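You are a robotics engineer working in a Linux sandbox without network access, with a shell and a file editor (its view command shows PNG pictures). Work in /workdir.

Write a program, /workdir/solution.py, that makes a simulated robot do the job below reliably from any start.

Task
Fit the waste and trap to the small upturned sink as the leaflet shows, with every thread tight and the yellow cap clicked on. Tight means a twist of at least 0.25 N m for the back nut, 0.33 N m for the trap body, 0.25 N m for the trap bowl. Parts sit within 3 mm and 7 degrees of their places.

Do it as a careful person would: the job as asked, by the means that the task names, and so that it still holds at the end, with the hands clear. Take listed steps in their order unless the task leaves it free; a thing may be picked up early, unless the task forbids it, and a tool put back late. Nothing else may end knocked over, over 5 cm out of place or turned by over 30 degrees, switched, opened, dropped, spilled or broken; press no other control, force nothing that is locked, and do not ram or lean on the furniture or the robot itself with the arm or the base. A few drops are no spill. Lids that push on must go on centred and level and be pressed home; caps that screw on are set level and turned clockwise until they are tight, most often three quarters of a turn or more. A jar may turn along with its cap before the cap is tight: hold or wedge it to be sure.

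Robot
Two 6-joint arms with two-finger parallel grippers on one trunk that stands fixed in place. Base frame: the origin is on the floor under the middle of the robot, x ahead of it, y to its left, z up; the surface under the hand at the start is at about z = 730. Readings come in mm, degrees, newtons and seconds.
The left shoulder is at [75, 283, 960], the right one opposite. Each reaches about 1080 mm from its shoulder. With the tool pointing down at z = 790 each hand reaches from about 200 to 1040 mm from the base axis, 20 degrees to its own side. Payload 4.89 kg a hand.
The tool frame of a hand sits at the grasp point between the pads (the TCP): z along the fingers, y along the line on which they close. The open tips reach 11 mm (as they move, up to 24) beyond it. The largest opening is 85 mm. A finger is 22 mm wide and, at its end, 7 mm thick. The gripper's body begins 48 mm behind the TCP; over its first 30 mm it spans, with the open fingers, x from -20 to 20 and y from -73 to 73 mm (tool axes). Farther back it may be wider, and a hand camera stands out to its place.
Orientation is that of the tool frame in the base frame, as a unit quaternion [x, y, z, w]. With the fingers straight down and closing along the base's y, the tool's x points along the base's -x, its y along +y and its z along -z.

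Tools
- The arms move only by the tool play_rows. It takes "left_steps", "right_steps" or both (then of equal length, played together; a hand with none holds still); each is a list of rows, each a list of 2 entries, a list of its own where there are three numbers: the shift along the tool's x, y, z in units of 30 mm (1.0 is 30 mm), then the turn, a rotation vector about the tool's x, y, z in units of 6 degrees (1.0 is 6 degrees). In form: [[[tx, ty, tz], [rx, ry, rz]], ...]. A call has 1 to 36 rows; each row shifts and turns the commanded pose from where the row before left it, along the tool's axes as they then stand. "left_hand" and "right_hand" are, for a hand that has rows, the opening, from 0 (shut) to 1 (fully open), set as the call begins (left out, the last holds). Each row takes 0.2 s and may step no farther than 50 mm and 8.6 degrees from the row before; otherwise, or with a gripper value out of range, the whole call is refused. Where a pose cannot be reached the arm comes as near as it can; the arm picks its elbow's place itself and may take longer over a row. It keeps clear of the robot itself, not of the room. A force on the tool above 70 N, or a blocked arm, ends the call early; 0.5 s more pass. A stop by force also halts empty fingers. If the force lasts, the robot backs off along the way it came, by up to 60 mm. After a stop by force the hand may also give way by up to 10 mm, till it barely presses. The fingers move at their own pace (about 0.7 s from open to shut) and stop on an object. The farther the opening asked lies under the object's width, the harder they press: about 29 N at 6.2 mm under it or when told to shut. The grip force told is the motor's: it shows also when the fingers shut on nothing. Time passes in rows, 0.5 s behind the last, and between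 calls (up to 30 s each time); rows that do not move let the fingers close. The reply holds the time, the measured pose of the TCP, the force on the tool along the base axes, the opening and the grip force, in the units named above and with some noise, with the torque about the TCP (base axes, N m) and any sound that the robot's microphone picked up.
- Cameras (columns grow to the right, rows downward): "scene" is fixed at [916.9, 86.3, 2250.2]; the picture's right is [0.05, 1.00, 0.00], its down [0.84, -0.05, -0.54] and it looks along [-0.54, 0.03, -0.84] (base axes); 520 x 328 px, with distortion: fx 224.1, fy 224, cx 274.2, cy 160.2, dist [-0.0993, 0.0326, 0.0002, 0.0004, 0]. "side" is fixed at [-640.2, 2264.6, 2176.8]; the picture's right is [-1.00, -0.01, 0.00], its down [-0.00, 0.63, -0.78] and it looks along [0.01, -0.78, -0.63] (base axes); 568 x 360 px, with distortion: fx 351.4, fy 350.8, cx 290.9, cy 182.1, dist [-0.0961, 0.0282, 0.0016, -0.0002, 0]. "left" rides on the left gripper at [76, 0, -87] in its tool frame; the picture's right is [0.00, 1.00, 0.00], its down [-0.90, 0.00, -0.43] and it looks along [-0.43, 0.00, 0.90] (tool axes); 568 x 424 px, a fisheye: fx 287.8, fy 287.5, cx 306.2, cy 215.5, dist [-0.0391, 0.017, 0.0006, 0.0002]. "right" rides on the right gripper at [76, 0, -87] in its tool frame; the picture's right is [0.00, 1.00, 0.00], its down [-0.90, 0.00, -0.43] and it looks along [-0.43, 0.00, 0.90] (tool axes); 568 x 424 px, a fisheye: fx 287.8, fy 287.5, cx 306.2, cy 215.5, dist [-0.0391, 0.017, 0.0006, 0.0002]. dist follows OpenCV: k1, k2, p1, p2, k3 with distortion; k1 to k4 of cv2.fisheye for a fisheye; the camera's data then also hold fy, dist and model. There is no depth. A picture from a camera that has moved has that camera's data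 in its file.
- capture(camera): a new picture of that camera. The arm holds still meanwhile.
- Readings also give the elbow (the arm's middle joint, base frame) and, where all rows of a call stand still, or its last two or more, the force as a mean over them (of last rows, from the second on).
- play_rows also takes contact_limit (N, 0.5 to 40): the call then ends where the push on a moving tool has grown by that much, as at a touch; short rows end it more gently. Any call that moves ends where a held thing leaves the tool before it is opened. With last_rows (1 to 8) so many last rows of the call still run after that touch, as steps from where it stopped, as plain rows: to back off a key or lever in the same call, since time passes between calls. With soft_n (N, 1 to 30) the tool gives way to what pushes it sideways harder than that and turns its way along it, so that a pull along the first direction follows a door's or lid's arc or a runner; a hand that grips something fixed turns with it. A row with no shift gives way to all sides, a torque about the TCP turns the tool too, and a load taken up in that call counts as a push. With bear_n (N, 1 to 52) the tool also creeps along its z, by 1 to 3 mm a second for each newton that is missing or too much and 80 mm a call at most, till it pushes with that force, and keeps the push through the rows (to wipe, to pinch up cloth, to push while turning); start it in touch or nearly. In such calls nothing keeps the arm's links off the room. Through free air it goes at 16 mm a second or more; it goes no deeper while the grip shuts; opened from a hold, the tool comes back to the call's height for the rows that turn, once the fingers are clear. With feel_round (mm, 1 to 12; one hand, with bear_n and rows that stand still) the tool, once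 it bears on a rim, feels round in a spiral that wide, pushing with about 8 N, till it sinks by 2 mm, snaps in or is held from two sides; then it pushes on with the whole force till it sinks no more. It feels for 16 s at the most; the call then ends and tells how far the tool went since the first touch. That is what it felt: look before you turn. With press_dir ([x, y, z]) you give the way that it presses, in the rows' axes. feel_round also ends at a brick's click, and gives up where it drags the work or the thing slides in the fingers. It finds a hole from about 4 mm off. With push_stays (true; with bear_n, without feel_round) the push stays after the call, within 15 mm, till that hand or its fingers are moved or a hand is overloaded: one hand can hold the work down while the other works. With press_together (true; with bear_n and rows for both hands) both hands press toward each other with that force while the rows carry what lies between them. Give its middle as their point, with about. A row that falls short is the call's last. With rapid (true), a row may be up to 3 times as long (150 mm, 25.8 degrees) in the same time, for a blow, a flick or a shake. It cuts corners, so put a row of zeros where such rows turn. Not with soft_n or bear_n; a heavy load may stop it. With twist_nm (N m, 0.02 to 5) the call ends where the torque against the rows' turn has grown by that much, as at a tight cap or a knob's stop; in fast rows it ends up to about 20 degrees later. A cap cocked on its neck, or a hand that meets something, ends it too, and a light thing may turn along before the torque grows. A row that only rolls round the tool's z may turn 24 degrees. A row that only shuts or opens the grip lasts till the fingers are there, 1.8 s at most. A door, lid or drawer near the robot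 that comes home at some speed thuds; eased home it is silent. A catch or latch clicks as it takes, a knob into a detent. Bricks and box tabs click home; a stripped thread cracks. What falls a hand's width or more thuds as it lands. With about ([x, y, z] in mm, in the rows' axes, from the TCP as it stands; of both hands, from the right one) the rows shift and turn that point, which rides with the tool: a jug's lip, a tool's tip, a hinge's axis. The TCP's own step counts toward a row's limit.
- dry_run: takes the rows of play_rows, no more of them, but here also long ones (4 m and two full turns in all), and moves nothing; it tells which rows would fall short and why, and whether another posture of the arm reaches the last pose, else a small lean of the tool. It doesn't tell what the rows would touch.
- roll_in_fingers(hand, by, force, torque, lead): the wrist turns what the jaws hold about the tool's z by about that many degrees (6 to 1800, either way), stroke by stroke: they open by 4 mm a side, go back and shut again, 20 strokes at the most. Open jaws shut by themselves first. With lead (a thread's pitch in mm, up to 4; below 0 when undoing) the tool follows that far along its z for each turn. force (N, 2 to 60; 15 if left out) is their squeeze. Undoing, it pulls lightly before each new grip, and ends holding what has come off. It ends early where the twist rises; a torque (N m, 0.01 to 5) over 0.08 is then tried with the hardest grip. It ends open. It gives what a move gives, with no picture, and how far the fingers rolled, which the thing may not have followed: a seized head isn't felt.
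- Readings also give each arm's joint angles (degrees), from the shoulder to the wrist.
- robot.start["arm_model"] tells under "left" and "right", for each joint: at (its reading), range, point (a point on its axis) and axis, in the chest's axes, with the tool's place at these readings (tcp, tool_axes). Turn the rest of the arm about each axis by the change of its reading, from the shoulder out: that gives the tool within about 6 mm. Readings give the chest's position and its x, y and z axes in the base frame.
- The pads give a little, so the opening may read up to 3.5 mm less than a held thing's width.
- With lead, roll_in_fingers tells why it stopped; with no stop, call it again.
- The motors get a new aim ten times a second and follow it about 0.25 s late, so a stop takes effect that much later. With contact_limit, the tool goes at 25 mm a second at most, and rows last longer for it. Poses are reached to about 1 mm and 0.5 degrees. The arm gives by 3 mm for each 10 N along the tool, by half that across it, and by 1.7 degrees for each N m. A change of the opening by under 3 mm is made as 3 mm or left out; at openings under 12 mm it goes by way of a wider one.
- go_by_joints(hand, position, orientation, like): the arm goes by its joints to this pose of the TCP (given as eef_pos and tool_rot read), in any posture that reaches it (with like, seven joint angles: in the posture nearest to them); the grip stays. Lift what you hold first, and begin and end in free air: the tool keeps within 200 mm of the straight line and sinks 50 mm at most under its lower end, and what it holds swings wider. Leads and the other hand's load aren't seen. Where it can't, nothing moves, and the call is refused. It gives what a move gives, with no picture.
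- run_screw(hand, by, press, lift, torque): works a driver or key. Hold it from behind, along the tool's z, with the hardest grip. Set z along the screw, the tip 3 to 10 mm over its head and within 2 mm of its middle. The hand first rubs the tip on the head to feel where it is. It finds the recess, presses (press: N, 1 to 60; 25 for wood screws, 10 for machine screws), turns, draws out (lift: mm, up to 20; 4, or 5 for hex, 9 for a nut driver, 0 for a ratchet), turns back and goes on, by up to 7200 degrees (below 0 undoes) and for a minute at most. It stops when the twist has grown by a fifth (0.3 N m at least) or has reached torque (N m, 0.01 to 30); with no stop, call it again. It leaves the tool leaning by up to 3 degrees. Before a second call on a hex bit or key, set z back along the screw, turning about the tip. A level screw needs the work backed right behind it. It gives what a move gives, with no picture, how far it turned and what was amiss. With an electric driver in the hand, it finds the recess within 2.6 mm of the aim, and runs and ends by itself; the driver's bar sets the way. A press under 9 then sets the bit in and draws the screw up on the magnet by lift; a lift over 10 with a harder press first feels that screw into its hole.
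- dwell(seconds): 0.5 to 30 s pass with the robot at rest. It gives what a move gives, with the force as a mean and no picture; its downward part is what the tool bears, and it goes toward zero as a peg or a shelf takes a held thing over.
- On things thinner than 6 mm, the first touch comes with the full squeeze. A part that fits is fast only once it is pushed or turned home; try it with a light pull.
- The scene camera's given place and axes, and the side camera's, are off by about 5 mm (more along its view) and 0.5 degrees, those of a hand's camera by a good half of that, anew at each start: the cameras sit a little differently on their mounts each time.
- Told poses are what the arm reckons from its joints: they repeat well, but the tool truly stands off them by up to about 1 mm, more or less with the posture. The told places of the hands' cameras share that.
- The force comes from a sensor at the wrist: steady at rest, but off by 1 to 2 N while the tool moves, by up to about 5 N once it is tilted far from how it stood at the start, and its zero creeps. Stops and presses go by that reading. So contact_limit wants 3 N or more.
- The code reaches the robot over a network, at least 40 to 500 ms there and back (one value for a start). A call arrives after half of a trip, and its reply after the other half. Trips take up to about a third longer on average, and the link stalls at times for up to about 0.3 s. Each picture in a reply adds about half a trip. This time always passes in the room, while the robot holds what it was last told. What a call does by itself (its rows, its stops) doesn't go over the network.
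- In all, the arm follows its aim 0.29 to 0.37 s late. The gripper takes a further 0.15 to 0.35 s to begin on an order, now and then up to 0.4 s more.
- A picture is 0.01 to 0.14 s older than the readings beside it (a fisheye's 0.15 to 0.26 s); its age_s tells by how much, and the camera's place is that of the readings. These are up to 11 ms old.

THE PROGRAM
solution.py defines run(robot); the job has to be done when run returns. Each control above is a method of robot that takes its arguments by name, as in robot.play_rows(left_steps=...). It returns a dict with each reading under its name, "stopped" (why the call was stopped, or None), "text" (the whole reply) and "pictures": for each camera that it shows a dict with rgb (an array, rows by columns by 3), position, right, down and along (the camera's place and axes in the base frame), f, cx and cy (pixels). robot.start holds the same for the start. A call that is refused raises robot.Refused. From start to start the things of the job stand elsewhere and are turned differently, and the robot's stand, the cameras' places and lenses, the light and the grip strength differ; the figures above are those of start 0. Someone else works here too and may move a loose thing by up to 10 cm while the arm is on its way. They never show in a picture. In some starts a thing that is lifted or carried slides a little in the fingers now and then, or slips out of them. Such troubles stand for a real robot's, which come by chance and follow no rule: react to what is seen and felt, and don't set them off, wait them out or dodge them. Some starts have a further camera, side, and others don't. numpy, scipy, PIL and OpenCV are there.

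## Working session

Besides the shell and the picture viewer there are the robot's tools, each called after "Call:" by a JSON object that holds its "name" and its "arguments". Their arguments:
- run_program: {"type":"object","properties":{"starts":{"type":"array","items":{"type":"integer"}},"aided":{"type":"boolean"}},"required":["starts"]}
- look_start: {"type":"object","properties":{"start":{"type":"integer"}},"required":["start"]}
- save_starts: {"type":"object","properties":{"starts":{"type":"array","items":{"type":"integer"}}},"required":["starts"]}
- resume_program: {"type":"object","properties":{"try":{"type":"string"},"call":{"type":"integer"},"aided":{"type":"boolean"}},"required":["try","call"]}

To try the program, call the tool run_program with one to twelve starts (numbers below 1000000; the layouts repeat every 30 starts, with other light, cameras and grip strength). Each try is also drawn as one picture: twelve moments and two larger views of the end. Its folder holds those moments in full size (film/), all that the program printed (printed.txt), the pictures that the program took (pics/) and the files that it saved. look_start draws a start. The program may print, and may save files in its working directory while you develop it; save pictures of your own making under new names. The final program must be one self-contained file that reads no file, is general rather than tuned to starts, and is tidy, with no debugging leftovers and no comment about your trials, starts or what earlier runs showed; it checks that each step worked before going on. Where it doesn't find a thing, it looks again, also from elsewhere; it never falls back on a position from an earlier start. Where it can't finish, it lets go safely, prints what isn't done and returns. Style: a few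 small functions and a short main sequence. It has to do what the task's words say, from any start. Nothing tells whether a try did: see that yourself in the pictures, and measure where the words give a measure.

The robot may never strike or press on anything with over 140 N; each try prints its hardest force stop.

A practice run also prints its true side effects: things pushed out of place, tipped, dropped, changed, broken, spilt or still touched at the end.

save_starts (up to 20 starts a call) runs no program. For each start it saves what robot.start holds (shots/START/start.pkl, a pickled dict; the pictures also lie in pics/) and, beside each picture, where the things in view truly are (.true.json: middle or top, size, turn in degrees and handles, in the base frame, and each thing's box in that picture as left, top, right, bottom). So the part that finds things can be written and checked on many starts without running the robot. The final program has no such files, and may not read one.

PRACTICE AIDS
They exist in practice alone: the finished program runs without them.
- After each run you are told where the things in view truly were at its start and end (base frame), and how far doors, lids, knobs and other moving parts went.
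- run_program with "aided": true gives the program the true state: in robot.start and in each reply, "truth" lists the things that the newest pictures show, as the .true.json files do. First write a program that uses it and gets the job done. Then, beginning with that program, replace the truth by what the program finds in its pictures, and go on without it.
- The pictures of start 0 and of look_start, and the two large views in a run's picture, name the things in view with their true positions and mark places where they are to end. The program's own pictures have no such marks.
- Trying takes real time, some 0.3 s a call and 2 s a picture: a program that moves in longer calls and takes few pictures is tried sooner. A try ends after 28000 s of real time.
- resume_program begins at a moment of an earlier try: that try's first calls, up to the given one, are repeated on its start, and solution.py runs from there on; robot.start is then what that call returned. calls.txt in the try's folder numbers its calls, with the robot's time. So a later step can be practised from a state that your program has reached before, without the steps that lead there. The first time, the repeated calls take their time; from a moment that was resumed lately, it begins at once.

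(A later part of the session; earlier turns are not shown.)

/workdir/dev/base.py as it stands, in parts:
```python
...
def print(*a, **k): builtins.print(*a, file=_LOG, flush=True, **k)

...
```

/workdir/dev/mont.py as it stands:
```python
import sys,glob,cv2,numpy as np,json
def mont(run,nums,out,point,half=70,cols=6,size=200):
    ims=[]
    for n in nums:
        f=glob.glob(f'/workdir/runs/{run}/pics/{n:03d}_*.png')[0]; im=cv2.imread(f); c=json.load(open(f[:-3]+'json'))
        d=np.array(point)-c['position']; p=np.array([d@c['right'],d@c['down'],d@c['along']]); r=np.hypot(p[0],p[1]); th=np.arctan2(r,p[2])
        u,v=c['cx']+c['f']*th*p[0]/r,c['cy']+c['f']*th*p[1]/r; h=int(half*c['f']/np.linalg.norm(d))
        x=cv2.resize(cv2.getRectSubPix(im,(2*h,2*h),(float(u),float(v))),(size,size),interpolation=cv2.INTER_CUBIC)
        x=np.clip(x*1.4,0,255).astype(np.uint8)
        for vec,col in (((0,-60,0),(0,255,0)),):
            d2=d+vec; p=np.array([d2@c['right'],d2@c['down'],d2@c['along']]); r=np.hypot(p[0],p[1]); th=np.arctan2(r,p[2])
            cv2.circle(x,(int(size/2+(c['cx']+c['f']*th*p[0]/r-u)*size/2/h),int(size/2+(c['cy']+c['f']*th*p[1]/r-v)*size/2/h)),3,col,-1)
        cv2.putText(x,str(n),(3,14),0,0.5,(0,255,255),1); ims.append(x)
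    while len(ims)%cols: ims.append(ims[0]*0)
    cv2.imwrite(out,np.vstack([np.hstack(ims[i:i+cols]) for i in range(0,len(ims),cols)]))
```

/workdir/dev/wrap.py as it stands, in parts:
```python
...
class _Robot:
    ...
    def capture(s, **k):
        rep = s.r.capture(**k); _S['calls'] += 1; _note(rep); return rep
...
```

```bash
cd /workdir && ls runs/098_start189/pics | grep png | awk -F_ '{printf "%s%s ", $1, substr($2,1,1)}'; echo; awk '{print $1,$2,$4}' runs/098_start189/calls.txt | sed -n 100,420p | awk '$3=="capture"{printf "%s@%d ", $1,$2}'; echo; cat src/e_bench.py
```

```text
000l 000r 000s 000s 004l 008l 010l 013l 015l 018l 021l 023l 026l 028l 031l 033l 036l 039l 041l 044l 048r 051r 053r 056r 058r 061r 063r 066r 068r 071r 073r 076r 078r 081r 083r 086r 088r 091r 093r 096r 098r 100r 104l 106l 109l 113l 120l 131l 133l 136l 138l 140l 143l 147l 154l 167l 169l 171l 173l 176l 178l 182l 189l 200l 202l 204l 206l 208l 211l 215l 221l 298l 300l 302l 304l 306l 308l 310l 313l 315l 319l 325l 366l 368l 370l 430l 432l 434l 436l 438l 441l 445l 456l 458l 460l 465l 476l 478l 480l 483r 486r 488r 492r 498r 504r 507r 509r 513r 519r 536r 539r 541r 606r 608r 610r 612r 614r 616r 620r 627r 633r 635r 637r 641r 647r 653r 655r 658r 662r 668r 676r 678r 680r 682r 684r 686r 691r 699r 701r 703r 707r 718r 720r 722r 728r 730r 732r 737r 739r 741r 746r 749r 751r 756r 758r 760r 769r 771r 773r 779l 781l 783l 785l 787l 789l 794l 796l 798l 807l 809l 811l 814l 816l 818l 821r 823r 825r 829r 836r 855r 857r 859r 910r 912r 914r 916r 918r 920r 924r 930r 939r 941r 943r 
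106@263 108@268 110@272 112@281 114@285 116@289 120@296 126@310 138@331 140@335 142@340 144@344 146@349 148@353 152@360 158@371 168@385 170@390 172@394 174@399 176@403 178@407 182@414 188@426 260@530 262@534 264@538 266@543 268@547 270@551 272@556 274@561 276@565 280@572 286@585 325@630 327@634 329@639 386@751 388@756 390@760 392@764 394@768 396@773 400@781 411@802 413@807 415@811 419@818 


# ---------------------------------------------------------------- the bench

TABLE, BOARD, STAND, BASIN = -152, -142, -133, -65  # heights from the top of the sink's tail
AHEAD = np.array([500, 0, 730.0 - TABLE])
SPOUT = -90  # the way in which the overflow spout and the trap's outlet point
SINK = Shape(pipe(BASIN - 0.5, 0, 19.4, 15.5), spacing=2, filling=[
    pipe(BOARD, -140, 125), pipe(BOARD, -110, 112), pipe(-110, -80, 105), pipe(-80, -70, 98), pipe(-70, BASIN - 0.5, 88, 15.5)])
STANDS = Shape(pipe(BOARD, -128, 19, x=100, y=-270), *(
    pipe(BOARD, top, radius, x=x, y=y) for x, y, boss in ((-100, 185, 19), (-100, 270, 19), (100, -185, 22.5))
    for top, radius in ((STAND, 26), (STAND + 4, boss))))


class Bench:
    """The arms and what stands before them, as far as it is known. Places are reckoned from the top of the sink's tail."""

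    def __init__(self, robot):
        self.arms = [Arm(robot, "left"), Arm(robot, "right")]
        self.parts = kit()
        self.collar, self.body, self.tube, self.trap_seal, self.cap = (self.parts[k] for k in (1, 5, 6, 7, 9))
        self.sink = Part("sink", SINK, (-1.15, 0.28, -1.25), pose=shift(AHEAD))
        self.stands = Part("stands", STANDS, pose=shift(AHEAD))
        self.tried = []  # the hand's poses in the grips taken so far

    @property
    def origin(self):
        return self.stands.pose[:3, 3]

    def level(self, points):
        """The height of the table, the board or the basin under points."""
        offsets = abs(points - self.origin)
        on_basin = norm((points - self.sink.pose[:3, 3])[..., :2], axis=-1) < 88
        return self.origin[2] + np.select([on_basin, (offsets[..., 0] < 150) & (offsets[..., 1] < 320)], [BASIN, BOARD], TABLE)

    def on_stand(self, pose, within):
        return norm((STANDS.base + self.origin - pose[:3, 3])[:, :2], axis=1).min() < within

    def others(self, part, point=None, within=np.inf):
        """The sink and the other parts whose poses are known."""
        known = [other for other in self.parts if other is not part and other.pose is not None]
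        return [self.sink] + [other for other in known if point is None or norm(other.pose[:3, 3] - point) < within]

    def room_gap(self, points, part=None):
        """How near points come to the wall and to the leaflet's sloping stand, whose foot must be beyond a part on the table."""
        x, y, z = (points - self.origin).T
        foot = max(183, moved(part.pose, part.shape.skin)[:, 0].max() - self.origin[0] + 20 if part else 0)
        leaflet = np.max([0.89 * (foot - x) + 0.454 * (z - TABLE), abs(y) - 310, z - 113], axis=0)
        return min(leaflet.min(), y.min() + 625)

    def gap(self, points, skip=None):
        """How near points come to anything. Heights are known best, so a gap over the table counts threefold.

        A missing part may lie on the work in any way, so a ball of its size there counts as taken.
        """
        x, y, z = (points - self.origin).T
        board = np.max([abs(x) - 150, abs(y) - 320, 3 * (z - BOARD)], axis=0)
        gap = min(3 * (z.min() - TABLE), board.min(), self.room_gap(points, skip))
        for part in (part for part in self.parts if part.missing):
            centre = self.seat(part)[:3, 3] + Z * max(part.entry, -part.seat)
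            gap = min(gap, norm(points - centre, axis=1).min() - part.shape.radius - 5)
        for thing in self.others(skip) + [self.stands]:
            inside = moved(inv(thing.pose), points)
            inside = inside[np.all((inside > thing.shape.box[0] - gap) & (inside < thing.shape.box[1] + gap), axis=1)]
            gap = thing.shape.distance(inside).min(initial=gap)
        return gap

    def arm_gap(self, tool):
        """How near the working arm's links come to the room with the tool at a pose; none is left out of reach."""
        joints = self.arm.solve(tool)
        if joints is None:
            return -np.inf
        points = self.arm.chain(joints)[1][3:]
        return self.room_gap(np.vstack([points, (points[1:] + points[:-1]) / 2])) - 65

    def seat(self, part):
        """The pose that a part has when it is fitted. A collar that is well off its way tells the body that the sink has turned."""
        guide = {self.body: self.collar, self.cap: self.body}.get(part)
        turned = wrapped(heading(guide.pose) - SPOUT) if guide and guide.pose is not None else 0
        yaw = SPOUT + turned * (min(1, abs(turned) / 15) if part is self.body else 1)
        return self.sink.pose @ turn(Z, yaw) @ shift([-57 * (part is self.cap), 0, part.seat])

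    def work(self):
        """The sink and what it carries."""
        return [self.sink] + [part for part in self.parts if self.carries(part)]

    def slide(self, things, way):
        for thing in things:
            thing.pose = shift(way * (1, 1, 0)) @ thing.pose

    def misfit(self, part):
        """How far a part is off its seat: sideways, upward, in tilt and in its turn."""
        off = inv(self.seat(part)) @ part.pose
        return norm(off[:2, 3]), off[2, 3], tilt_of(off), 0 if part.round else heading(off)

    def carries(self, part):
        """Whether the part sits on the work, home or not."""
        if part.pose is None:
            return False
        aside, above, tilt, _ = self.misfit(part)
        return aside < (13 if part is self.trap_seal else 8) and -6 < above < part.entry + 50 and tilt < 45


# ---------------------------------------------------------------- moving about

def routes(arm, goal, winding):
    """Paths to a pose at which the wrist has this winding: ever higher, straight or by way of an upright hand."""
    now = arm.winding(arm.joints)
    for height in min(arm.aim[2, 3], goal[2, 3]) + np.arange(0, 480, 20):
        first, last = (raised(pose, max(height - pose[2, 3], 0)) for pose in (arm.aim, goal))
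        yield first, line(first, last, roll_near=now - winding), last
        middle = (first + last)[:3, 3] / 2
        middle = hand_down(0.7 * middle + 0.3 * np.array([500, 283 * arm.outward, middle[2]]), 0)
        yield first, line(first, middle, roll_near=now - 168) + line(middle, last, roll_near=168 - winding), last


def go(bench, goal, opening=None):
    """Take the working hand to a pose, over whatever is in its way and within its reach."""
    arm = bench.arm
    joints = arm.solve(goal, 0)
    if joints is None:
        raise Trouble("a pose is out of the %s arm's reach" % arm.side)
    points = np.vstack([hand_points(round(width)) for width in (arm.width, opening or arm.width)])
    if arm.load:
        skin = moved(arm.load.pose, arm.load.shape.skin)  # it may sink in the fingers on the way
        points = np.vstack([points, moved(inv(arm.pose), np.r_[skin, skin - 18 * Z])])
    clear = []
    for first, across, last in routes(arm, goal, arm.winding(joints)):
        if len(clear) < 8 and all(bench.gap(moved(pose, points), arm.load) > 12 for pose in [first] + across):
            clear.append((sum(arm.solve(pose, 0) is None for pose in across), line(arm.aim, first) + across + line(last, goal)))
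            if clear[-1][0] == 0:
                break
    if not clear:
        raise Trouble("there is no way for the %s arm" % arm.side)
    arm.reach(min(clear, key=lambda entry: entry[0])[1], opening)


def park(bench, arm):
    goal = hand_down(bench.origin + (-100, 330 * arm.outward, 240), 0)
    bench.arm = arm
    if norm((arm.pose - goal)[:3, 3]) > 20:
        go(bench, goal)


def employ(bench, arm):
    """Give the work to one arm, and send the other out of its way."""
    if arm is not bench.arm:
        park(bench, bench.arm)
        bench.arm = arm


def arms_for(bench, point):
    """The arms, first the one on the side of a point; over the sink, first the one at work."""
    aside = (point - bench.sink.pose[:3, 3])[:2]
    return sorted(bench.arms, key=lambda arm: -arm.outward * aside[1] if norm(aside) > 90 else arm is not bench.arm)


def views_round(bench, point, offset=(-60, 0, 95), yaws=(-110, 0, 110), lean=0):
    """Pictures of a point from several sides. It lies at the offset from the TCP, or as near it as room and reach allow."""
    views = []
    for yaw in sorted(yaws, reverse=heading(bench.arm.pose @ DOWN) > 0):
        pose = shift(point) @ turn(Z, yaw) @ turn(Y, -lean) @ DOWN
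        goals = (raised(pose, rise) @ shift(-X * ahead - offset) for rise in range(0, 160, 15) for ahead in (0, 45, -45, 90))
        goal = next((goal for goal in goals if bench.gap(moved(goal, hand_points(85))) > 15 and bench.arm_gap(goal) > 5), None)
        if goal is not None:
            try:
                go(bench, goal, 85)
            except Knock:
                raise
            except Trouble:
                pass  # a picture from as far as the hand got will do
            views.append(bench.arm.look())
    return views
```

```bash
cd /workdir/dev && python3 - <<E
from mont import *
mont('098_start189',[167,169,171,200,202,204,298,300,302,304,306,308,366,368,370,430,432,434,476,478,480,536,539,541,606,608,610,910,912,914],'/workdir/m189.png',(464,-61,834),half=75,cols=6,size=200)
E
cd ..; sed -n 186,262p runs/098_start189/calls.txt | awk '{printf "%s@%d%s ", $1,$2,($4=="capture"?"c":"")}'
```

```text
186@420 187@426 188@426c 189@427 190@429 191@430 192@431 193@432 194@434 195@435 196@437 197@438 198@439 199@441 200@442 201@443 202@445 203@446 204@447 205@449 206@450 207@452 208@453 209@455 210@456 211@457 212@458 213@460 214@461 215@463 216@464 217@465 218@466 219@468 220@469 221@471 222@472 223@473 224@475 225@476 226@478 227@479 228@480 229@481 230@483 231@484 232@486 233@487 234@488 235@490 236@491 237@492 238@494 239@495 240@496 241@498 242@499 243@500 244@502 245@503 246@504 247@506 248@507 249@509 250@510 251@511 252@513 253@514 254@515 255@520 256@522 257@524 258@525 259@530 260@530c 261@534 262@534c 
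```

View /workdir/m189.png

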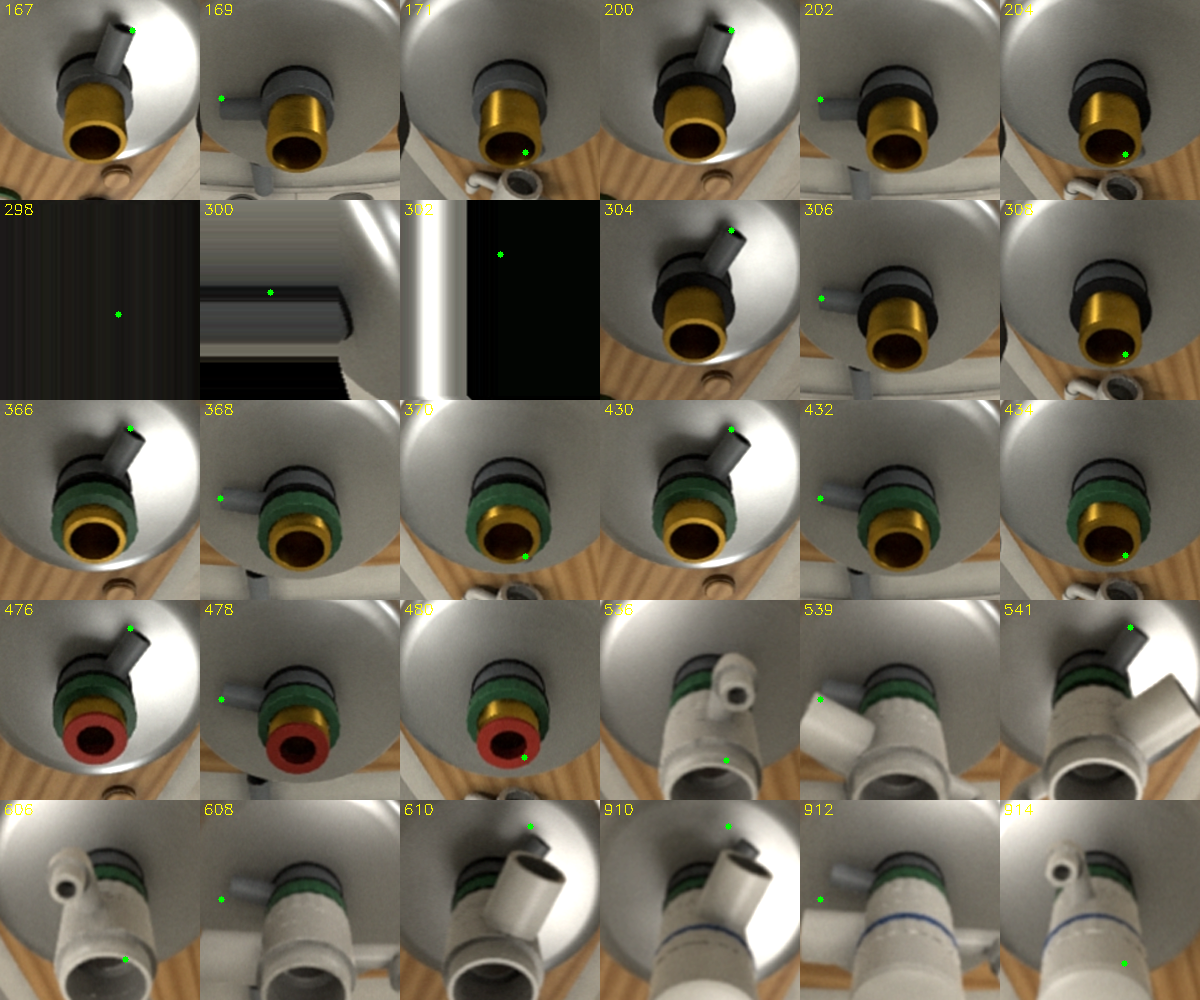

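```bash
cd /workdir && cat > solution.py <<'E'
def run(robot):
    print(robot.start["text"][:900])
    r = robot.capture(camera="left")
    for t in r.get("truth", []):
        print(t)
E
python3 - <<E
import cv2,numpy as np
a=[cv2.imread(f'/workdir/runs/098_start189/pics/{n}_left.png') for n in ('215','221','298','300')]
im=np.vstack([np.hstack(a[:2]),np.hstack(a[2:])]); cv2.imwrite('/workdir/m189b.png',np.clip(im*1.4,0,255).astype(np.uint8))
E
```

```text
(no output)
```

View /workdir/m189b.png

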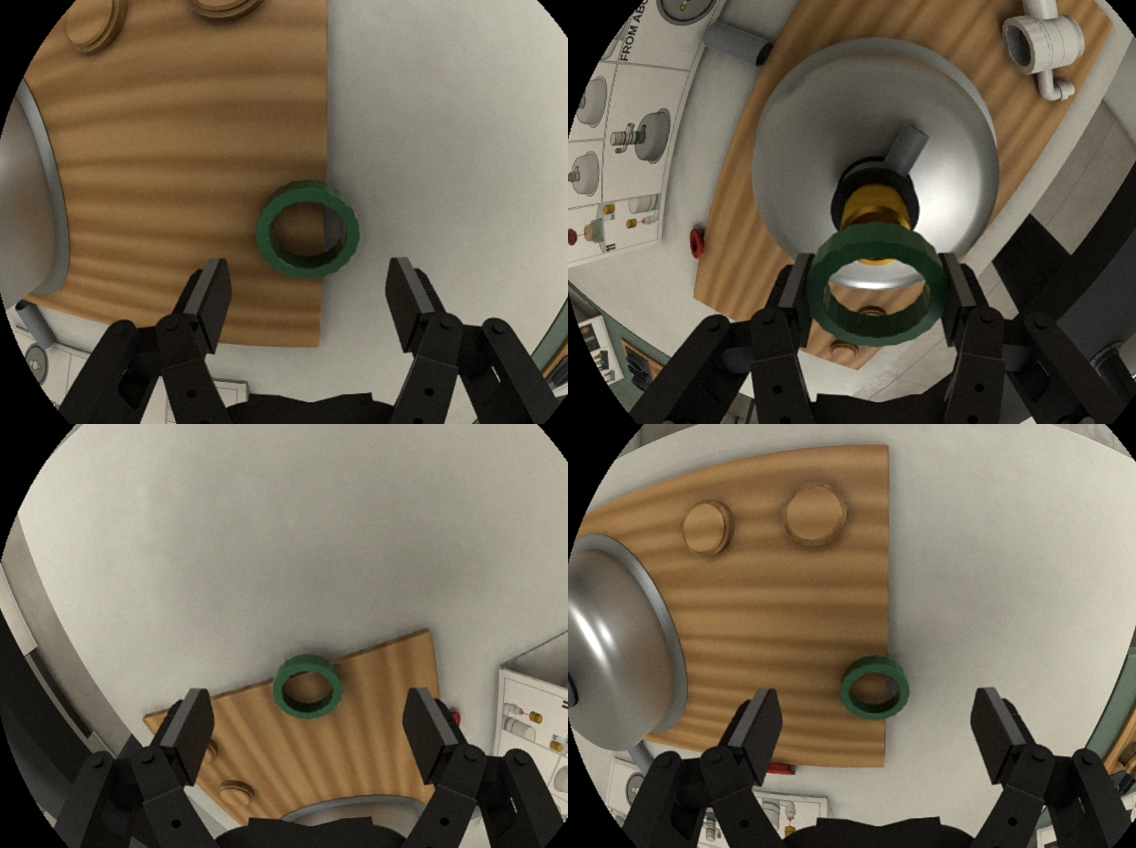

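Call:
{"name": "resume_program", "arguments": {"try": "runs/098_start189", "call": 196, "aided": true}}

```text
start 189: the program ran to its end; ended at 438 s after 1 calls; force stops 0; side effects: waste washer1 is still touched; waste backnut is still touched; picture: runs/099_start189/film.png
truly, at the start (base frame, mm): rubber washer middle [370.0, 120.0, 751.0], turned -90.0 degrees; overflow collar middle [522.0, 153.0, 751.0], turned 114.0 degrees; rubber washer middle [370.0, 205.0, 751.0], turned -90.0 degrees; tail seal middle [625.0, 136.0, 743.0], turned 104.0 degrees; dip tube middle [658.0, -113.0, 744.0], turned -90.0 degrees; trap seal middle [570.0, -250.0, 751.0], turned -90.0 degrees; back nut middle [508.0, 245.0, 747.0], turned -91.0 degrees; trap body middle [399.0, -264.0, 767.0], turned -38.0 degrees; trap bowl middle [597.0, -408.0, 759.0], turned 137.0 degrees; blanking cap middle [522.0, -409.0, 739.0], turned -78.0 degrees; small upturned sink middle [470.0, -65.0, 811.0], turned -90.0 degrees; waste leaflet middle [794.0, -24.0, 863.0], turned -88.0 degrees; wooden parts board middle [470.0, -65.0, 742.0], turned -90.0 degrees
truly, at the end (base frame, mm): rubber washer middle [470.0, -64.0, 820.0], turned -75.0 degrees; overflow collar middle [470.0, -79.0, 834.0], turned -89.0 degrees; rubber washer middle [470.0, -63.0, 847.0], turned -65.0 degrees; dip tube middle [658.0, -113.0, 744.0], turned -90.0 degrees; trap seal middle [570.0, -250.0, 751.0], turned -90.0 degrees; back nut middle [470.0, -64.0, 865.0], turned 6.0 degrees; trap body middle [399.0, -264.0, 767.0], turned -38.0 degrees; trap bowl middle [597.0, -409.0, 759.0], turned 137.0 degrees; blanking cap middle [522.0, -409.0, 739.0], turned -78.0 degrees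; small upturned sink middle [470.0, -64.0, 811.0], turned -90.0 degrees; wooden parts board middle [470.0, -65.0, 742.0], turned -90.0 degrees; waste leaflet middle [794.0, -24.0, 863.0], turned -88.0 degrees
4]
left_ft_torque: [-0.09, -0.05, 0.17]
left_grip_width: 54.7
left_grasp_force: 34.3
left_joint angles: [37.2, 27.3, 0.0, 98.2, 126.6, 89.4, 133.4]
left_elbow: [211.1, 295.8, 1338.2]
right_eef_pos: [371.1, -394.0, 1121.7]
right_tool_rot: [-0.001, 1.0, 0.002, -0.001]
right_ft_force: [0.3, -0.2, 0.7]
right_ft_torque: [0.05, 0.04, 0.02]
right_grip_width: 85.1
right_grasp_force: 0.1
right_joint angles: [-20.8, -29.3, 0.0, 114.4, 85.0, 89.9, -20.9]
right_elbow: [-131.9, -340.0, 1330.9]
left joints allow a turn about the tool's z of: [300.0, -40.0]
chest position: [-0.1, 0.0, 960.1]
chest axes: [[1.0, 0.0, 0.0002], [0.0, 1.0, 0.0], [-0.0002, 0.0, 1.0]]
{'name': 'rubber washer', 'centre': [470.0, -64.0, 820.0], 'size': [57.0, 57.0, 5.0], 'yaw': -75.0, 'tilt': 0, 'foot_top_z': [818.0, 823.0]}
{'name': 'overflow collar', 'centre': [470.0, -79.0, 834.0], 'size': [84.0, 53.0, 22.0], 'yaw': -89.0, 'tilt': 0, 'foot_top_z': [823.0, 845.0]}
{'name': 'rubber washer', 'centre': [470.0, -63.0, 847.0], 'size': [57.0, 57.0, 5.0], 'yaw': -65.0, 'tilt': 0, 'foot_top_z': [845.0, 850.0]}
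{'name': 'tail seal', 'centre': [625.0, 136.0, 743.0], 'size': [38.0, 38.0, 11.0], 'yaw': 104.0, 'tilt': 40, 'foot_top_z': [723.0, 763.0]}
{'name': 'dip tube', 'centre': [658.0, -113.0, 744.0], 'size': [27.0, 27.0, 70.0], 'yaw': -90.0, 'tilt': 90, 'foot_top_z': [730.0, 757.0]}
{'name': 'trap seal', 'centre': [570.0, -250.0, 751.0], 'size': [57.0, 57.0, 5.0], 'yaw': -90.0, 'tilt': 0, 'foot_top_z': [749.0, 754.0]}
{'name': 'back nut', 'centre': [470.0, -64.0, 865.0], 'size': [55.0, 55.0, 14.0], 'yaw': 6.0, 'tilt': 1, 'foot_top_z': [857.0, 873.0]}
{'name': 'trap body', 'centre': [399.0, -264.0, 767.0], 'size': [131.0, 55.0, 66.0], 'yaw': -38.0, 'tilt': 90, 'foot_top_z': [721.0, 813.0]}
{'name': 'trap bowl', 'centre': [597.0, -409.0, 759.0], 'size': [56.0, 56.0, 48.0], 'yaw': 137.0, 'tilt': 12, 'foot_top_z': [728.0, 791.0]}
{'name': 'blanking cap', 'centre': [522.0, -409.0, 739.0], 'size': [22.0, 22.0, 18.0], 'yaw': -78.0, 'tilt': 0, 'foot_top_z': [730.0, 748.0]}
{'name': 'small upturned sink', 'centre': [470.0, -64.0, 811.0], 'size': [251.0, 251.0, 142.0], 'yaw': -90.0, 'tilt': 0, 'foot_top_z': [740.0, 882.0]}
{'name': 'wooden parts board', 'centre': [470.0, -65.0, 742.0], 'size': [640.0, 300.0, 24.0], 'yaw': -90.0, 'tilt': 0, 'foot_top_z': [730.0, 754.0]}
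{'name': 'waste leaflet', 'centre': [794.0, -24.0, 863.0], 'size': [420.0, 193.0, 265.0], 'yaw': -88.0, 'tilt': 0, 'foot_top_z': [730.0, 995.0]}
```

```bash
cd /workdir && head -8 runs/099_start189/printed.txt | cut -c1-200; cat runs/098_start189/pics/221_left.json | tr -d ' \n' | cut -c1-600; echo; cat src/g_hold.py; grep -n "def kit" -A48 src/b_shape.py
```

```text
time_s: 437.5
left_eef_pos: [469.8, -62.9, 869.8]
left_tool_rot: [0.744, -0.668, 0.01, 0.004]
left_ft_force: [-1.5, 0.8, 11.4]
left_ft_torque: [-0.09, -0.05, 0.17]
left_grip_width: 54.7
left_grasp_force: 34.3
left_joint angles: [37.2, 27.3, 0.0, 98.2, 126.6, 89.4, 133.4]
{"position":[508.8,-132.2,1019.3],"right":[-0.865,-0.5018,-0.0048],"down":[-0.4526,0.776,0.4393],"along":[-0.2167,0.3822,-0.8983],"f":287.8,"cx":306.2,"cy":215.5,"fy":287.5,"dist":[-0.0391,0.017,0.0006,0.0002],"model":"fisheye","age_s":0.22}



# ---------------------------------------------------------------- choosing a grip

@dataclass
class Grip:
    tool: np.ndarray  # the TCP in the frame of the part
    width: float
    opening: float
    rest: np.ndarray = None  # how the part is turned when it is set down from this grip


def straight_grips(bench, part):
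    """Grips along the axis from above, with their costs."""
    width = part.across(part.tips)
    for spin, short, spare in product(range(0, 360, 15), (0, 1.5, 3), (15, 8)):
        askew = 0 if part.round else abs(math.sin(math.radians(spin)))
        if askew < 0.6:
            tool = hand_down(Z * (part.tips + short + fingertip(width)), spin)
            yield 4 * askew + short / 2, Grip(tool, width, width + spare)


def spins(part):
    """Turns about a part's axis; when it lies, one of them points straight up."""
    x, y, z = part.pose[2, :3]
    return np.arange(0, 360, 15) + (math.degrees(math.atan2(y, x)) if abs(z) < 0.8 else 0)


def slanted_grips(bench, part, depths=(22, 13, 7), pitches=(45, 35, 55)):
    """Grips on an end of the part with the hand at a slant to its axis, so that it can be tipped over; with costs.

    Held by its upper end, it can be stood up; held by its lower end, it can be laid on its side.
    """
    heights = part.shape.skin[:, 2]
    ends = (0, 180) if part.reversible or tilt_of(part.pose) > 115 else (0,)
    for end, depth, pitch, spin, roll, spare in product(ends, depths, pitches, spins(part), (0, 180), (13, 8)):
        top = -heights.min() if end else heights.max()
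        width, sine, cosine = part.across(-top if end else top), math.sin(math.radians(pitch)), math.cos(math.radians(pitch))
        tips = [-np.clip(width / 2 - 1.5 - 11 * cosine, 0, 11 * sine), 0, top - min(depth, np.ptp(heights) - 1.5) + 11 * sine]
        side = turn(X, end) @ turn(Z, spin)
        tool = side @ shift(tips) @ turn(Y, pitch) @ hand_down(Z * fingertip(width), roll)
        rest = turn(Y, -90 if pitch > 60 or end and not part.reversible else 0) @ inv(side)
        yield (depths[0] - depth) / 5 + abs(pitch - pitches[0]) / 10, Grip(tool, width, width + spare, rest)


def crosswise_grips(bench, part):
    """Grips across a lying part or on its two ends, with which it can be laid down where there is more room; with costs."""
    yield from slanted_grips(bench, part, (28, 22, 13), (90, 75, 105))
    length = np.ptp(part.shape.skin[:, 2])
    for spin, roll, spare in product(spins(part), (90, 270), (13, 8)):
        tool = turn(Z, spin) @ turn(Y, 90) @ hand_down(Z * (fingertip(length) - 6), roll)
        yield 3, Grip(tool, length, length + spare, turn(Y, -90) @ turn(Z, -spin))


def wall_grips(bench, part):
    """Upright grips on the wall of a limp ring, with one finger inside it, which leave it round; with costs."""
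    outer, inner = part.shape.outer[0], part.shape.inner[0]
    for spin, under, opening, roll in product(range(0, 360, 15), (7, 6, 5, 4, 1.3), (22, 17), (0, 180)):
        wall = part.pose @ turn(Z, spin) @ shift(Y * (outer + inner) / 2)
        tool = hand_down(wall[:3, 3] + Z * (fingertip(outer - inner) - under), heading(wall) + roll)
        yield 10 * abs(wall[2, 0]) + 1.5 * (7 - under), Grip(inv(part.pose) @ tool, outer - inner, opening)


def way_out(tool):
    """The steepest way in which the open fingers slide off what they hold."""
    return unit(Z - tool[2, 1] * tool[:3, 1])


def room_for(bench, part, pose, grip):
    """The least gap round the hand, on its way in, at a part that has this pose."""
    tool = pose @ grip.tool
    gap = bench.gap(moved(tool, hand_points(round(grip.width))), part)
    for back in (0, 15, 35) if gap > 0 else ():
        hand = moved(tool, hand_points(round(grip.opening))) + way_out(tool) * back
        gap = min(gap, bench.gap(hand, part), part.shape.distance(moved(inv(pose), hand)).min() + 1)
    return min(gap, *(bench.arm_gap(shift(way_out(tool) * back) @ tool) for back in (0, 50))) if gap > 0 else gap


def roomiest(options, room, plenty, count=1):
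    """The best of (cost, option) pairs by the room that they leave, up to plenty, less their cost."""
    rated = []
    for cost, option in sorted(options, key=lambda pair: pair[0]):
        if sum(score >= plenty - cost for score, _ in rated) >= count:
            break
        gap = room(option)
        if gap > 0.5:
            rated.append((min(gap, plenty) - cost, option))
    return [option for _, option in ranked(rated)[:count]]


def best_grips(bench, part, grips, count):
    """The grips that can be taken where the part lies, with an upright hand preferred."""
    def room(grip):
        shut = part.shape.distance(moved(grip.tool, hand_points(math.ceil(grip.width)))).min()
        return room_for(bench, part, part.pose, grip) if shut > -1.5 else shut

    options = []
    for cost, grip in grips:
        tool = part.pose @ grip.tool
        if tool[2, 2] < -0.45 and abs(tool[2, 1]) < 0.6:
            repeats = sum(norm((tool - other)[:3, 3]) < 12 and norm((tool - other)[:3, :3]) < 0.3 for other in bench.tried)
            options.append((cost + 2 * repeats + 5 * abs(tool[2, 1]) + 3 * tool[2, 2] + 0.3 * tool[0, 0], grip))
    return roomiest(options, room, 7, count)


def winding_cost(arm, tool):
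    """Less for a pose from which the wrist can turn farther clockwise."""
    joints = arm.solve(tool)
    return 0 if joints is None else -arm.winding(joints) / 30


def seat_goals(bench, part, grip):
    """The poses in which an upright hand may set the part on the work, with their costs.

    A ring that is held by its wall swings toward that side as it drops, so that side is set in a little, and away from the branches.
    """
    entry = raised(bench.seat(part), part.entry)
    for yaw in range(0, 360, 15) if part.round else [part.lead]:
        goal = entry @ turn(Z, yaw) @ shift(grip.tool[:3, 3] * (-0.08, -0.08, 0)) @ aligning(grip.tool[:3, 2], -Z)
        tool = goal @ grip.tool
        yield winding_cost(bench.arm, tool) if part.torque else 0.3 * tool[0, 0] + abs(tool - goal)[1, 3] / 5, goal


def free_spots(bench, part):
    """A few level spots, well apart, where there is room for a part and an upright hand; with their costs."""
    corners = [bench.origin + (x, y * bench.arm.outward, 0) for x, y in ((-130, 140), (130, 380))]
    spots = lattice(np.min(corners, 0), np.max(corners, 0), 20).reshape(-1, 3)
    spots[:, 2] = bench.level(spots)
    rim = (part.shape.outer[0] + 8) * np.r_[np.eye(3)[:2], -np.eye(3)[:2]]
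    chosen = []
    for score, spot in ranked((min(bench.gap(spot[None] + 25 * Z, part), 70) - norm(spot - part.pose[:3, 3]) / 15, spot)
                              for spot in spots if np.all(bench.level(spot + rim) == spot[2])):
        apart = all(norm(spot - other) > 45 for _, other in chosen)
        if len(chosen) < 7 and apart and bench.arm_gap(hand_down(spot + (-15, 0, 30), 0)) > 0:
            chosen.append((-score / 5, spot))
    return chosen


def table_goals(bench, part, grip):
    """Poses in which the part may be set down and then taken anew, with their costs."""
    rest = raised(grip.rest, -moved(grip.rest, part.shape.skin)[:, 2].min())
    slants = [other for _, other in slanted_grips(bench, part, (13,), (45,))]
    for (cost, spot), yaw in product(free_spots(bench, part) if rest[2, 3] < 42 else (), range(0, 360, 30)):
        goal = shift(spot) @ turn(Z, yaw) @ rest
        upright = (other for other in slants if (goal @ other.tool)[2, 2] < -0.69)
        if bench.gap(moved(raised(goal, 6), part.shape.skin), part) > 12 and (
                abs(rest[2, 2]) > 0.9 or any(room_for(bench, part, goal, other) > 1 for other in upright)):
            yield cost + 2 * abs(rotation_vector(goal @ inv(part.pose))[2]) / 180, goal


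def leaning_goals(bench, part, grip):
    """Poses from which a ring that is lifted off its stand comes to lean on it, with their costs."""
    for side in (-17, 17):
        goal = shift((part.pose @ grip.tool)[:3, 0] * side + 9 * Z) @ part.pose
        yield -min(bench.gap(moved(raised(goal, 20), part.shape.skin), part), 30), goal


def plan(bench, part, grips, goals):
    """A grip and a goal that both leave room for the hand, or None."""
    for grip in best_grips(bench, part, grips(bench, part), 6):
        if bench.arm.can_reach(part.pose @ grip.tool):
            for goal in roomiest(goals(bench, part, grip), lambda goal: room_for(bench, part, raised(goal, 4), grip), 7, 3):
                if bench.arm.can_reach(raised(goal, 4) @ grip.tool):
                    return grip, goal
    return None
117:def kit():
118-    """The parts in the leaflet's order."""
119-    washer = Part("lower washer", Shape(pipe(-2.5, 2.5, 28.8, 20.2)), (-1.65, 0, 0), reversible=True,
120-                  seat=-62.5, entry=2.5, tips=-4.5, shut=54, rubber=True, press=50, spread=11)
121-    body = Shape(pipe(-33, 19.3, 27.6, 20.6), pipe(18.5, 33.7, 22.6, 19.6), branch(21, 62.8, 1, 16, 12.8),
122-                 branch(-22, -57, -4, 7.75), pipe(-4, 31, 7.75, 4.3, x=-57), pipe(10, 19, 10.5, x=-57),
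123-                 filling=[pipe(-20, 20, 22, 19), pipe(-22, -14, 22, 12)])
124-    return [
125-        washer,
126-        Part("overflow collar", Shape(pipe(-11, 11, 26.8, 20.6), branch(22, 57.8, 0, 8.9, 6)), (-0.75, -0.02, 0.03),
127-             (0, 90), True, seat=-48.6, tips=-5, shut=46, lead=3, press=43),
128-        replace(washer, name="upper washer", seat=-35, entry=0),
129-        Part("back nut", Shape(pipe(-7, 7, 27.8, 20.6)), (-1.1, -0.45, -0.3), (0, 90), True,
130-             seat=-25.3, entry=7.5, tips=-3, shut=45, torque=0.25),
131-        Part("tail seal", Shape(pipe(3, 5.5, 19.6, 11.5), pipe(-5.5, 3.5, 14.3, 11.5), spacing=2), (-1.1, 1.05, -0.2),
132-             (0, 35, 180), seat=-1.5, entry=3, tips=-1.5, shut=12, rubber=True, soft=True, press=28),
133-        Part("trap body", body, (0.05, 0, 0), (0, 90, 180), seat=21, entry=7.5, tips=3, shut=40, lead=15, torque=0.33),
134-        Part("dip tube", Shape(pipe(-35, 35, 13.6, 11.8)), (-0.7, 0.04, -0.04), (0, 90), True,
135-             seat=43, tips=17, shut=15, press=20),
136-        Part("trap seal", Shape(pipe(-2.5, 2.5, 28.9, 23.5)), (-0.75, -0.48, 0.55), reversible=True,
137-             seat=42, entry=41, tips=-9.8, rubber=True, soft=True, press=49, spread=10),
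138-        Part("trap bowl", Shape(pipe(-24, 23.5, 27.6, 23), filling=[pipe(20, 24, 24.5)]), (0.1, 0, 0), (0, 90, 180),
139-             seat=69, entry=6, tips=1.5, shut=42, torque=0.25, shows=0.46),
140-        Part("yellow cap", Shape(pipe(-9, 8.8, 10.7, 8), filling=[pipe(6, 9.3, 9)], spacing=1.5), (-0.7, 0.27, -1.3),
141-             (0, 90, 180), seat=48, entry=1, tips=-3, shut=10)]
142-
143-
144-def fingertip(width):
145-    """How far the fingertips reach beyond the TCP at an opening."""
146-    return math.sqrt(57.1 ** 2 - (width / 2 - 4.9) ** 2) - 32.7
147-
148-
149-def hand_blocks(width):
150-    """The gripper as blocks, each given by its eight corners in the tool frame; the last three are out of sight."""
151-    half, tip = width / 2, fingertip(width)
152-    finger = [(11, (half, half + 7, tip), (half, half + 7, tip - 38)),
153-              (8, (half + 7, half + 13, tip - 6), (half + 7, half + 13, tip - 38)),
154-              (19.5, (half, half + 31, tip - 40), (half - 2, half + 31, tip - 55)),
155-              (14, (half + 17, half + 31, tip - 50), (52, 70, -88)),
156-              (19.5, (half - 2, half + 12, tip - 48), (6, 22, -80))]
157-    blocks = [[[x, side * y, z] for *ys, z in ends for y in ys for x in (-reach, reach)]
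158-              for reach, *ends in finger for side in (-1, 1)]
159-    for xs, reach, zs in (((-20, 20), 42, (-48, -100)), ((-38, 38), 38, (-97, -200)),
160-                          ((-55, -30), 16, (-82, -122)), ((62, 98), 15, (-80, -115))):
161-        blocks.append([[x, y, z] for z in zs for y in (-reach, reach) for x in xs])
162-    return np.array(blocks, float)
163-
164-
165-@lru_cache(None)
```

```bash
cd /workdir && for d in runs/088_* runs/089_* runs/093_*; do echo -n "$(basename $d) "; awk '/work moved/ && /collar/ {for(i=1;i<=NF;i++){if($i=="sinkyaw")s=$(i+1); if($i=="collar")c=$(i+1); if($i=="true")t=$(i+1)}} /DONE upper washer|DONE back nut|DONE trap body|DONE yellow/ {printf "| s%s c%s t%s ", s,c,t} END{print ""}' $d/printed.txt; done; cat src/f_find.py | sed -n 95,171p; cat mk.sh
```

```text
088_start135 
088_start137 
088_start140 
088_start142 
088_start143 
088_start144 
088_start145 
088_start146 
088_start147 
088_start148 
088_start149 
088_start150 
089_start151 
089_start152 
089_start153 
089_start154 
089_start155 
089_start156 
089_start157 
089_start158 
089_start159 
089_start160 
089_start161 
089_start162 
093_start158 
093_start160 
093_start163 
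093_start164 
093_start165 
093_start166 
093_start168 
093_start169 
093_start171 
093_start172 
093_start173 
093_start174 
        follow_work(bench, part, views)
        starts += [raised(bench.seat(part), rise) for rise in range(0, 20 + max(0, round(-part.seat)), 15)]
    others = bench.others(part, centre, 200)
    found = ranked(entry for start in starts for entry in settle(part, start, views, bench.level, others, (9, 20)))
    if not (bench.carries(part) and found and found[0][0] > max(least, DOUBTFUL)):
        found = ranked(found + search(part, views, [np.r_[centre[:2], bench.level(centre)]], bench.level, others))
    score, pose = polish(part, found[0][1], views, others) if found else (0, None)
    part.pose = at_rest(bench, part, pose, views, others) if score > least else None
    for other in bench.others(part, centre, 150)[1:]:
        if not bench.carries(other):
            beside = bench.others(other, centre, 200)
            score, pose = ranked(settle(other, other.pose, views, bench.level, beside, ()) + [(0, None)])[0]
            other.pose = pose if score > DOUBTFUL else other.pose
    if bench.carries(part):
        follow_work(bench, part, views)
    return part.pose is not None


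def follow_work(bench, newest, views):
    """The sink is light, and may slide or turn a little: put it, with what it carries, where the pictures show it."""
    work = bench.work()
    guide = bench.body if bench.body.turned and bench.body in work else bench.sink
    for thing in (guide, bench.collar):
        if thing in work:
            beside = [other for other in work if other is not thing]
            starts = [thing.pose]
            if thing is guide:
                starts += [best_shift(thing, thing.pose, lattice([-far] * 2, [far] * 2, 2).reshape(-1, 3), views, beside)[1]
                           for far in (12, 70)]
            if thing is (bench.collar if guide is bench.sink else guide):
                starts += [thing.pose @ turn(Z, yaw) for yaw in (-28, -14, 14, 28)]
            fits = [fit(thing.shape, start, views, (2, 2, 0.001, 0.001, 0.001, 4), (6, 4, 3, 2, 2), beside) for start in starts]
            pose = max(fits, key=lambda pose: grade(thing, pose, views, beside) - angle_between(pose[:3, 0], thing.pose[:3, 0]) / 500)
            if thing is guide:
                bench.slide([other for other in work if other is not newest], (pose - bench.sink.pose)[:3, 3])
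            if thing is not bench.sink:
                thing.pose = pose


def at_rest(bench, part, pose, views, others):
    """The pose with the right end up, and quite flat where the part looks to stand flat on something."""
    over = pose @ turn(X, 180)
    if part.reversible and tilt_of(pose) > 90:
        pose = over
    if part is bench.cap and mouth_shows(part, over, views) > max(0.45, mouth_shows(part, pose, views)):
        pose = over
    centre, options = pose[:3, 3], [(0.75 * grade(part, pose, views, others), pose)]
    flat = aligning(pose[:3, 2], Z * np.sign(pose[2, 2]), centre) @ pose
    level = bench.origin[2] + STAND + 4 * (not part.rubber) if bench.on_stand(pose, 12) else bench.level(centre)
    gap = (pose - bench.seat(part))[2, 3] if bench.carries(part) else moved(flat, part.shape.skin)[:, 2].min() - level
    if angle_between(pose[:3, 2], flat[:3, 2]) < 8 and abs(gap) < (2.5 if bench.carries(part) else 4.5):
        resting = fit(part.shape, raised(flat, -gap), views, (3, 3, 0.001, 0.001, 0.001, 5), (3, 2, 2), others)
        options.append((grade(part, resting, views, others), resting))
    return ranked(options)[0][1]


def guesses(bench, part):
    """The poses that a part may have, the likeliest first: its last one, its seat and whatever a survey shows."""
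    last = part.pose
    yield last
    part.missing = True
    if last is not None and norm((last - bench.seat(part))[:2, 3]) < 100:
        yield bench.seat(part)
    for station in STATIONS if bench.arm.outward > 0 else np.multiply(STATIONS, (1, -1)):
        survey(bench, station, [part])
        yield part.pose
    yield bench.seat(part)


def locate(bench, part):
    """Find a part: where it was last, or else anywhere on the work or on the table."""
    for guess in guesses(bench, part):
        part.pose = guess
        if guess is not None and examine(bench, part):
            part.missing = False
            return
    raise Trouble("the %s was not found" % part.name)
#!/bin/bash
# mk.sh [verbosity] [run call steps]: build the development version
cd /workdir; cat src/*.py dev/wrap.py > solution.py; echo "_VERB = ${1:-0}" >> solution.py
python3 - "$2" "$3" "${4:-10}" >> solution.py <<'P'
import sys,pickle
r,c,n=sys.argv[1:]
if not r: print('_RESUME = None')
else:
    S=pickle.load(open(f'runs/{r}/states.pkl','rb'))
    if int(c) not in S: print('states at',{k:pickle.loads(v)['k'] for k,v in S.items()},file=sys.stderr)
    print('_RESUME =',repr(S[int(c)])); print('_STEPS =',n)
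P
python3 -c "import ast;ast.parse(open('solution.py').read())"
```

```bash
cd /workdir && cat lg.sh; ls runs/093_start158; for d in runs/088_* runs/089_* runs/093_*; do echo -n "$(basename $d) "; awk '/work moved/ && /collar/ {for(i=1;i<=NF;i++){if($i=="sinkyaw")s=$(i+1); if($i=="collar")c=$(i+1); if($i=="true")t=$(i+1)}} /DONE upper washer|DONE back nut|DONE trap body|DONE yellow/ {printf "| s%s c%s t%s ", s,c,t} END{print ""}' $d/log*; done
```

```text
#!/bin/bash
# lg.sh start [pattern]: the newest log of a start
d=$(ls -d /workdir/runs/${R:-*}_start$1 | tail -1); sed "s/'//g; s/^\[\([0-9]*\) [0-9]*\]/\1/; s/-0\.0\([,)]\)/0\1/g; s/\([(,]\)0\.0\([,)]\)/\10\2/g; s/ q7 [-0-9.]*//; s/stopped in row [0-9]* ([a-z]* hand)//; s/  */ /g" $d/log.txt | grep -E "${2:-.}" | cut -c1-${3:-170}
calls.txt
film
film.png
log.txt
pics
printed.txt
solution.py
states.pkl
views.pkl
088_start135 | s c-87.3 t | s c-91.6 t | s c-95.6 t | s c-100.2 t 
088_start137 | s c-87.3 t | s c-92.1 t | s c-95.0 t | s c-97.2 t 
088_start140 | s c-87.4 t | s c-92.1 t | s c-94.6 t | s c-96.8 t 
088_start142 | s c-83.6 t | s c-86.3 t | s c-89.9 t | s c-93.3 t 
088_start143 | s c-86.6 t | s c-89.0 t | s c-89.8 t | s c-95.9 t 
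088_start144 | s c-87.9 t | s c-94.3 t | s c-97.0 t | s c-97.1 t 
088_start145 | s c-87.6 t | s c-89.4 t | s c-91.0 t | s c-85.5 t 
088_start146 | s c-85.0 t | s c-87.6 t | s c-88.9 t | s c-92.4 t 
088_start147 | s c-86.6 t | s c-90.5 t | s c-92.4 t | s c-87.5 t 
088_start148 | s c-87.5 t | s c-91.8 t | s c-93.3 t | s c-93.5 t 
088_start149 | s c-84.7 t | s c-86.1 t | s c-87.6 t | s c-90.8 t 
088_start150 | s c-88.8 t | s c-91.5 t | s c-92.1 t | s c-95.8 t 
089_start151 | s c-85.0 t | s c-85.8 t | s c-89.0 t | s c-91.2 t 
089_start152 | s c-87.7 t | s c-90.7 t | s c-94.4 t | s c-94.5 t 
089_start153 | s c-88.6 t | s c-89.7 t | s c-90.7 t | s c-90.7 t 
089_start154 | s c-89.0 t | s c-92.9 t | s c-94.3 t | s c-96.0 t 
089_start155 | s c-86.2 t | s c-88.4 t | s c-89.7 t | s c-89.3 t 
089_start156 | s c-88.4 t | s c-91.0 t | s c-92.9 t | s c-95.2 t 
089_start157 | s c-86.8 t | s c-86.6 t | s c-87.3 t | s c-86.1 t 
089_start158 | s c-89.5 t | s c-102.6 t | s c-100.0 t | s c-96.6 t 
089_start159 | s c-88.0 t | s c-91.3 t | s c-92.8 t | s c-96.8 t 
089_start160 | s c-89.3 t | s c-92.2 t | s c-93.4 t 
089_start161 | s c-85.0 t | s c-88.0 t | s c-91.1 t | s c-96.9 t 
089_start162 | s c-86.7 t | s c-91.3 t | s c-91.6 t | s c-96.1 t 
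093_start158 | s c-86.9 t | s c-88.1 t | s c-90.9 t | s c-93.9 t 
093_start160 | s c-89.0 t | s c-92.0 t | s c-92.6 t | s c-93.8 t 
093_start163 | s c-85.6 t | s c-85.8 t | s c-86.6 t | s c-88.9 t 
093_start164 | s c-85.2 t | s c-86.5 t | s c-89.1 t | s c-91.9 t 
093_start165 | s c-89.7 t | s c-90.6 t | s c-92.0 t | s c-95.7 t 
093_start166 | s c-87.2 t | s c-90.7 t | s c-93.4 t | s c-94.4 t 
093_start168 | s c-87.8 t | s c-90.2 t | s c-90.1 t | s c-92.0 t | s c-93.7 t 
093_start169 | s c-86.0 t | s c-89.4 t | s c-92.0 t | s c-97.6 t 
093_start171 | s c-88.6 t | s c-90.6 t | s c-90.6 t | s c-92.9 t 
093_start172 | s c-87.3 t | s c-86.8 t | s c-86.6 t | s c-85.9 t 
093_start173 | s c-85.1 t | s c-85.4 t | s c-87.6 t | s c-88.3 t 
093_start174 | s c-89.0 t | s c-91.1 t | s c-91.4 t | s c-93.0 t 
```

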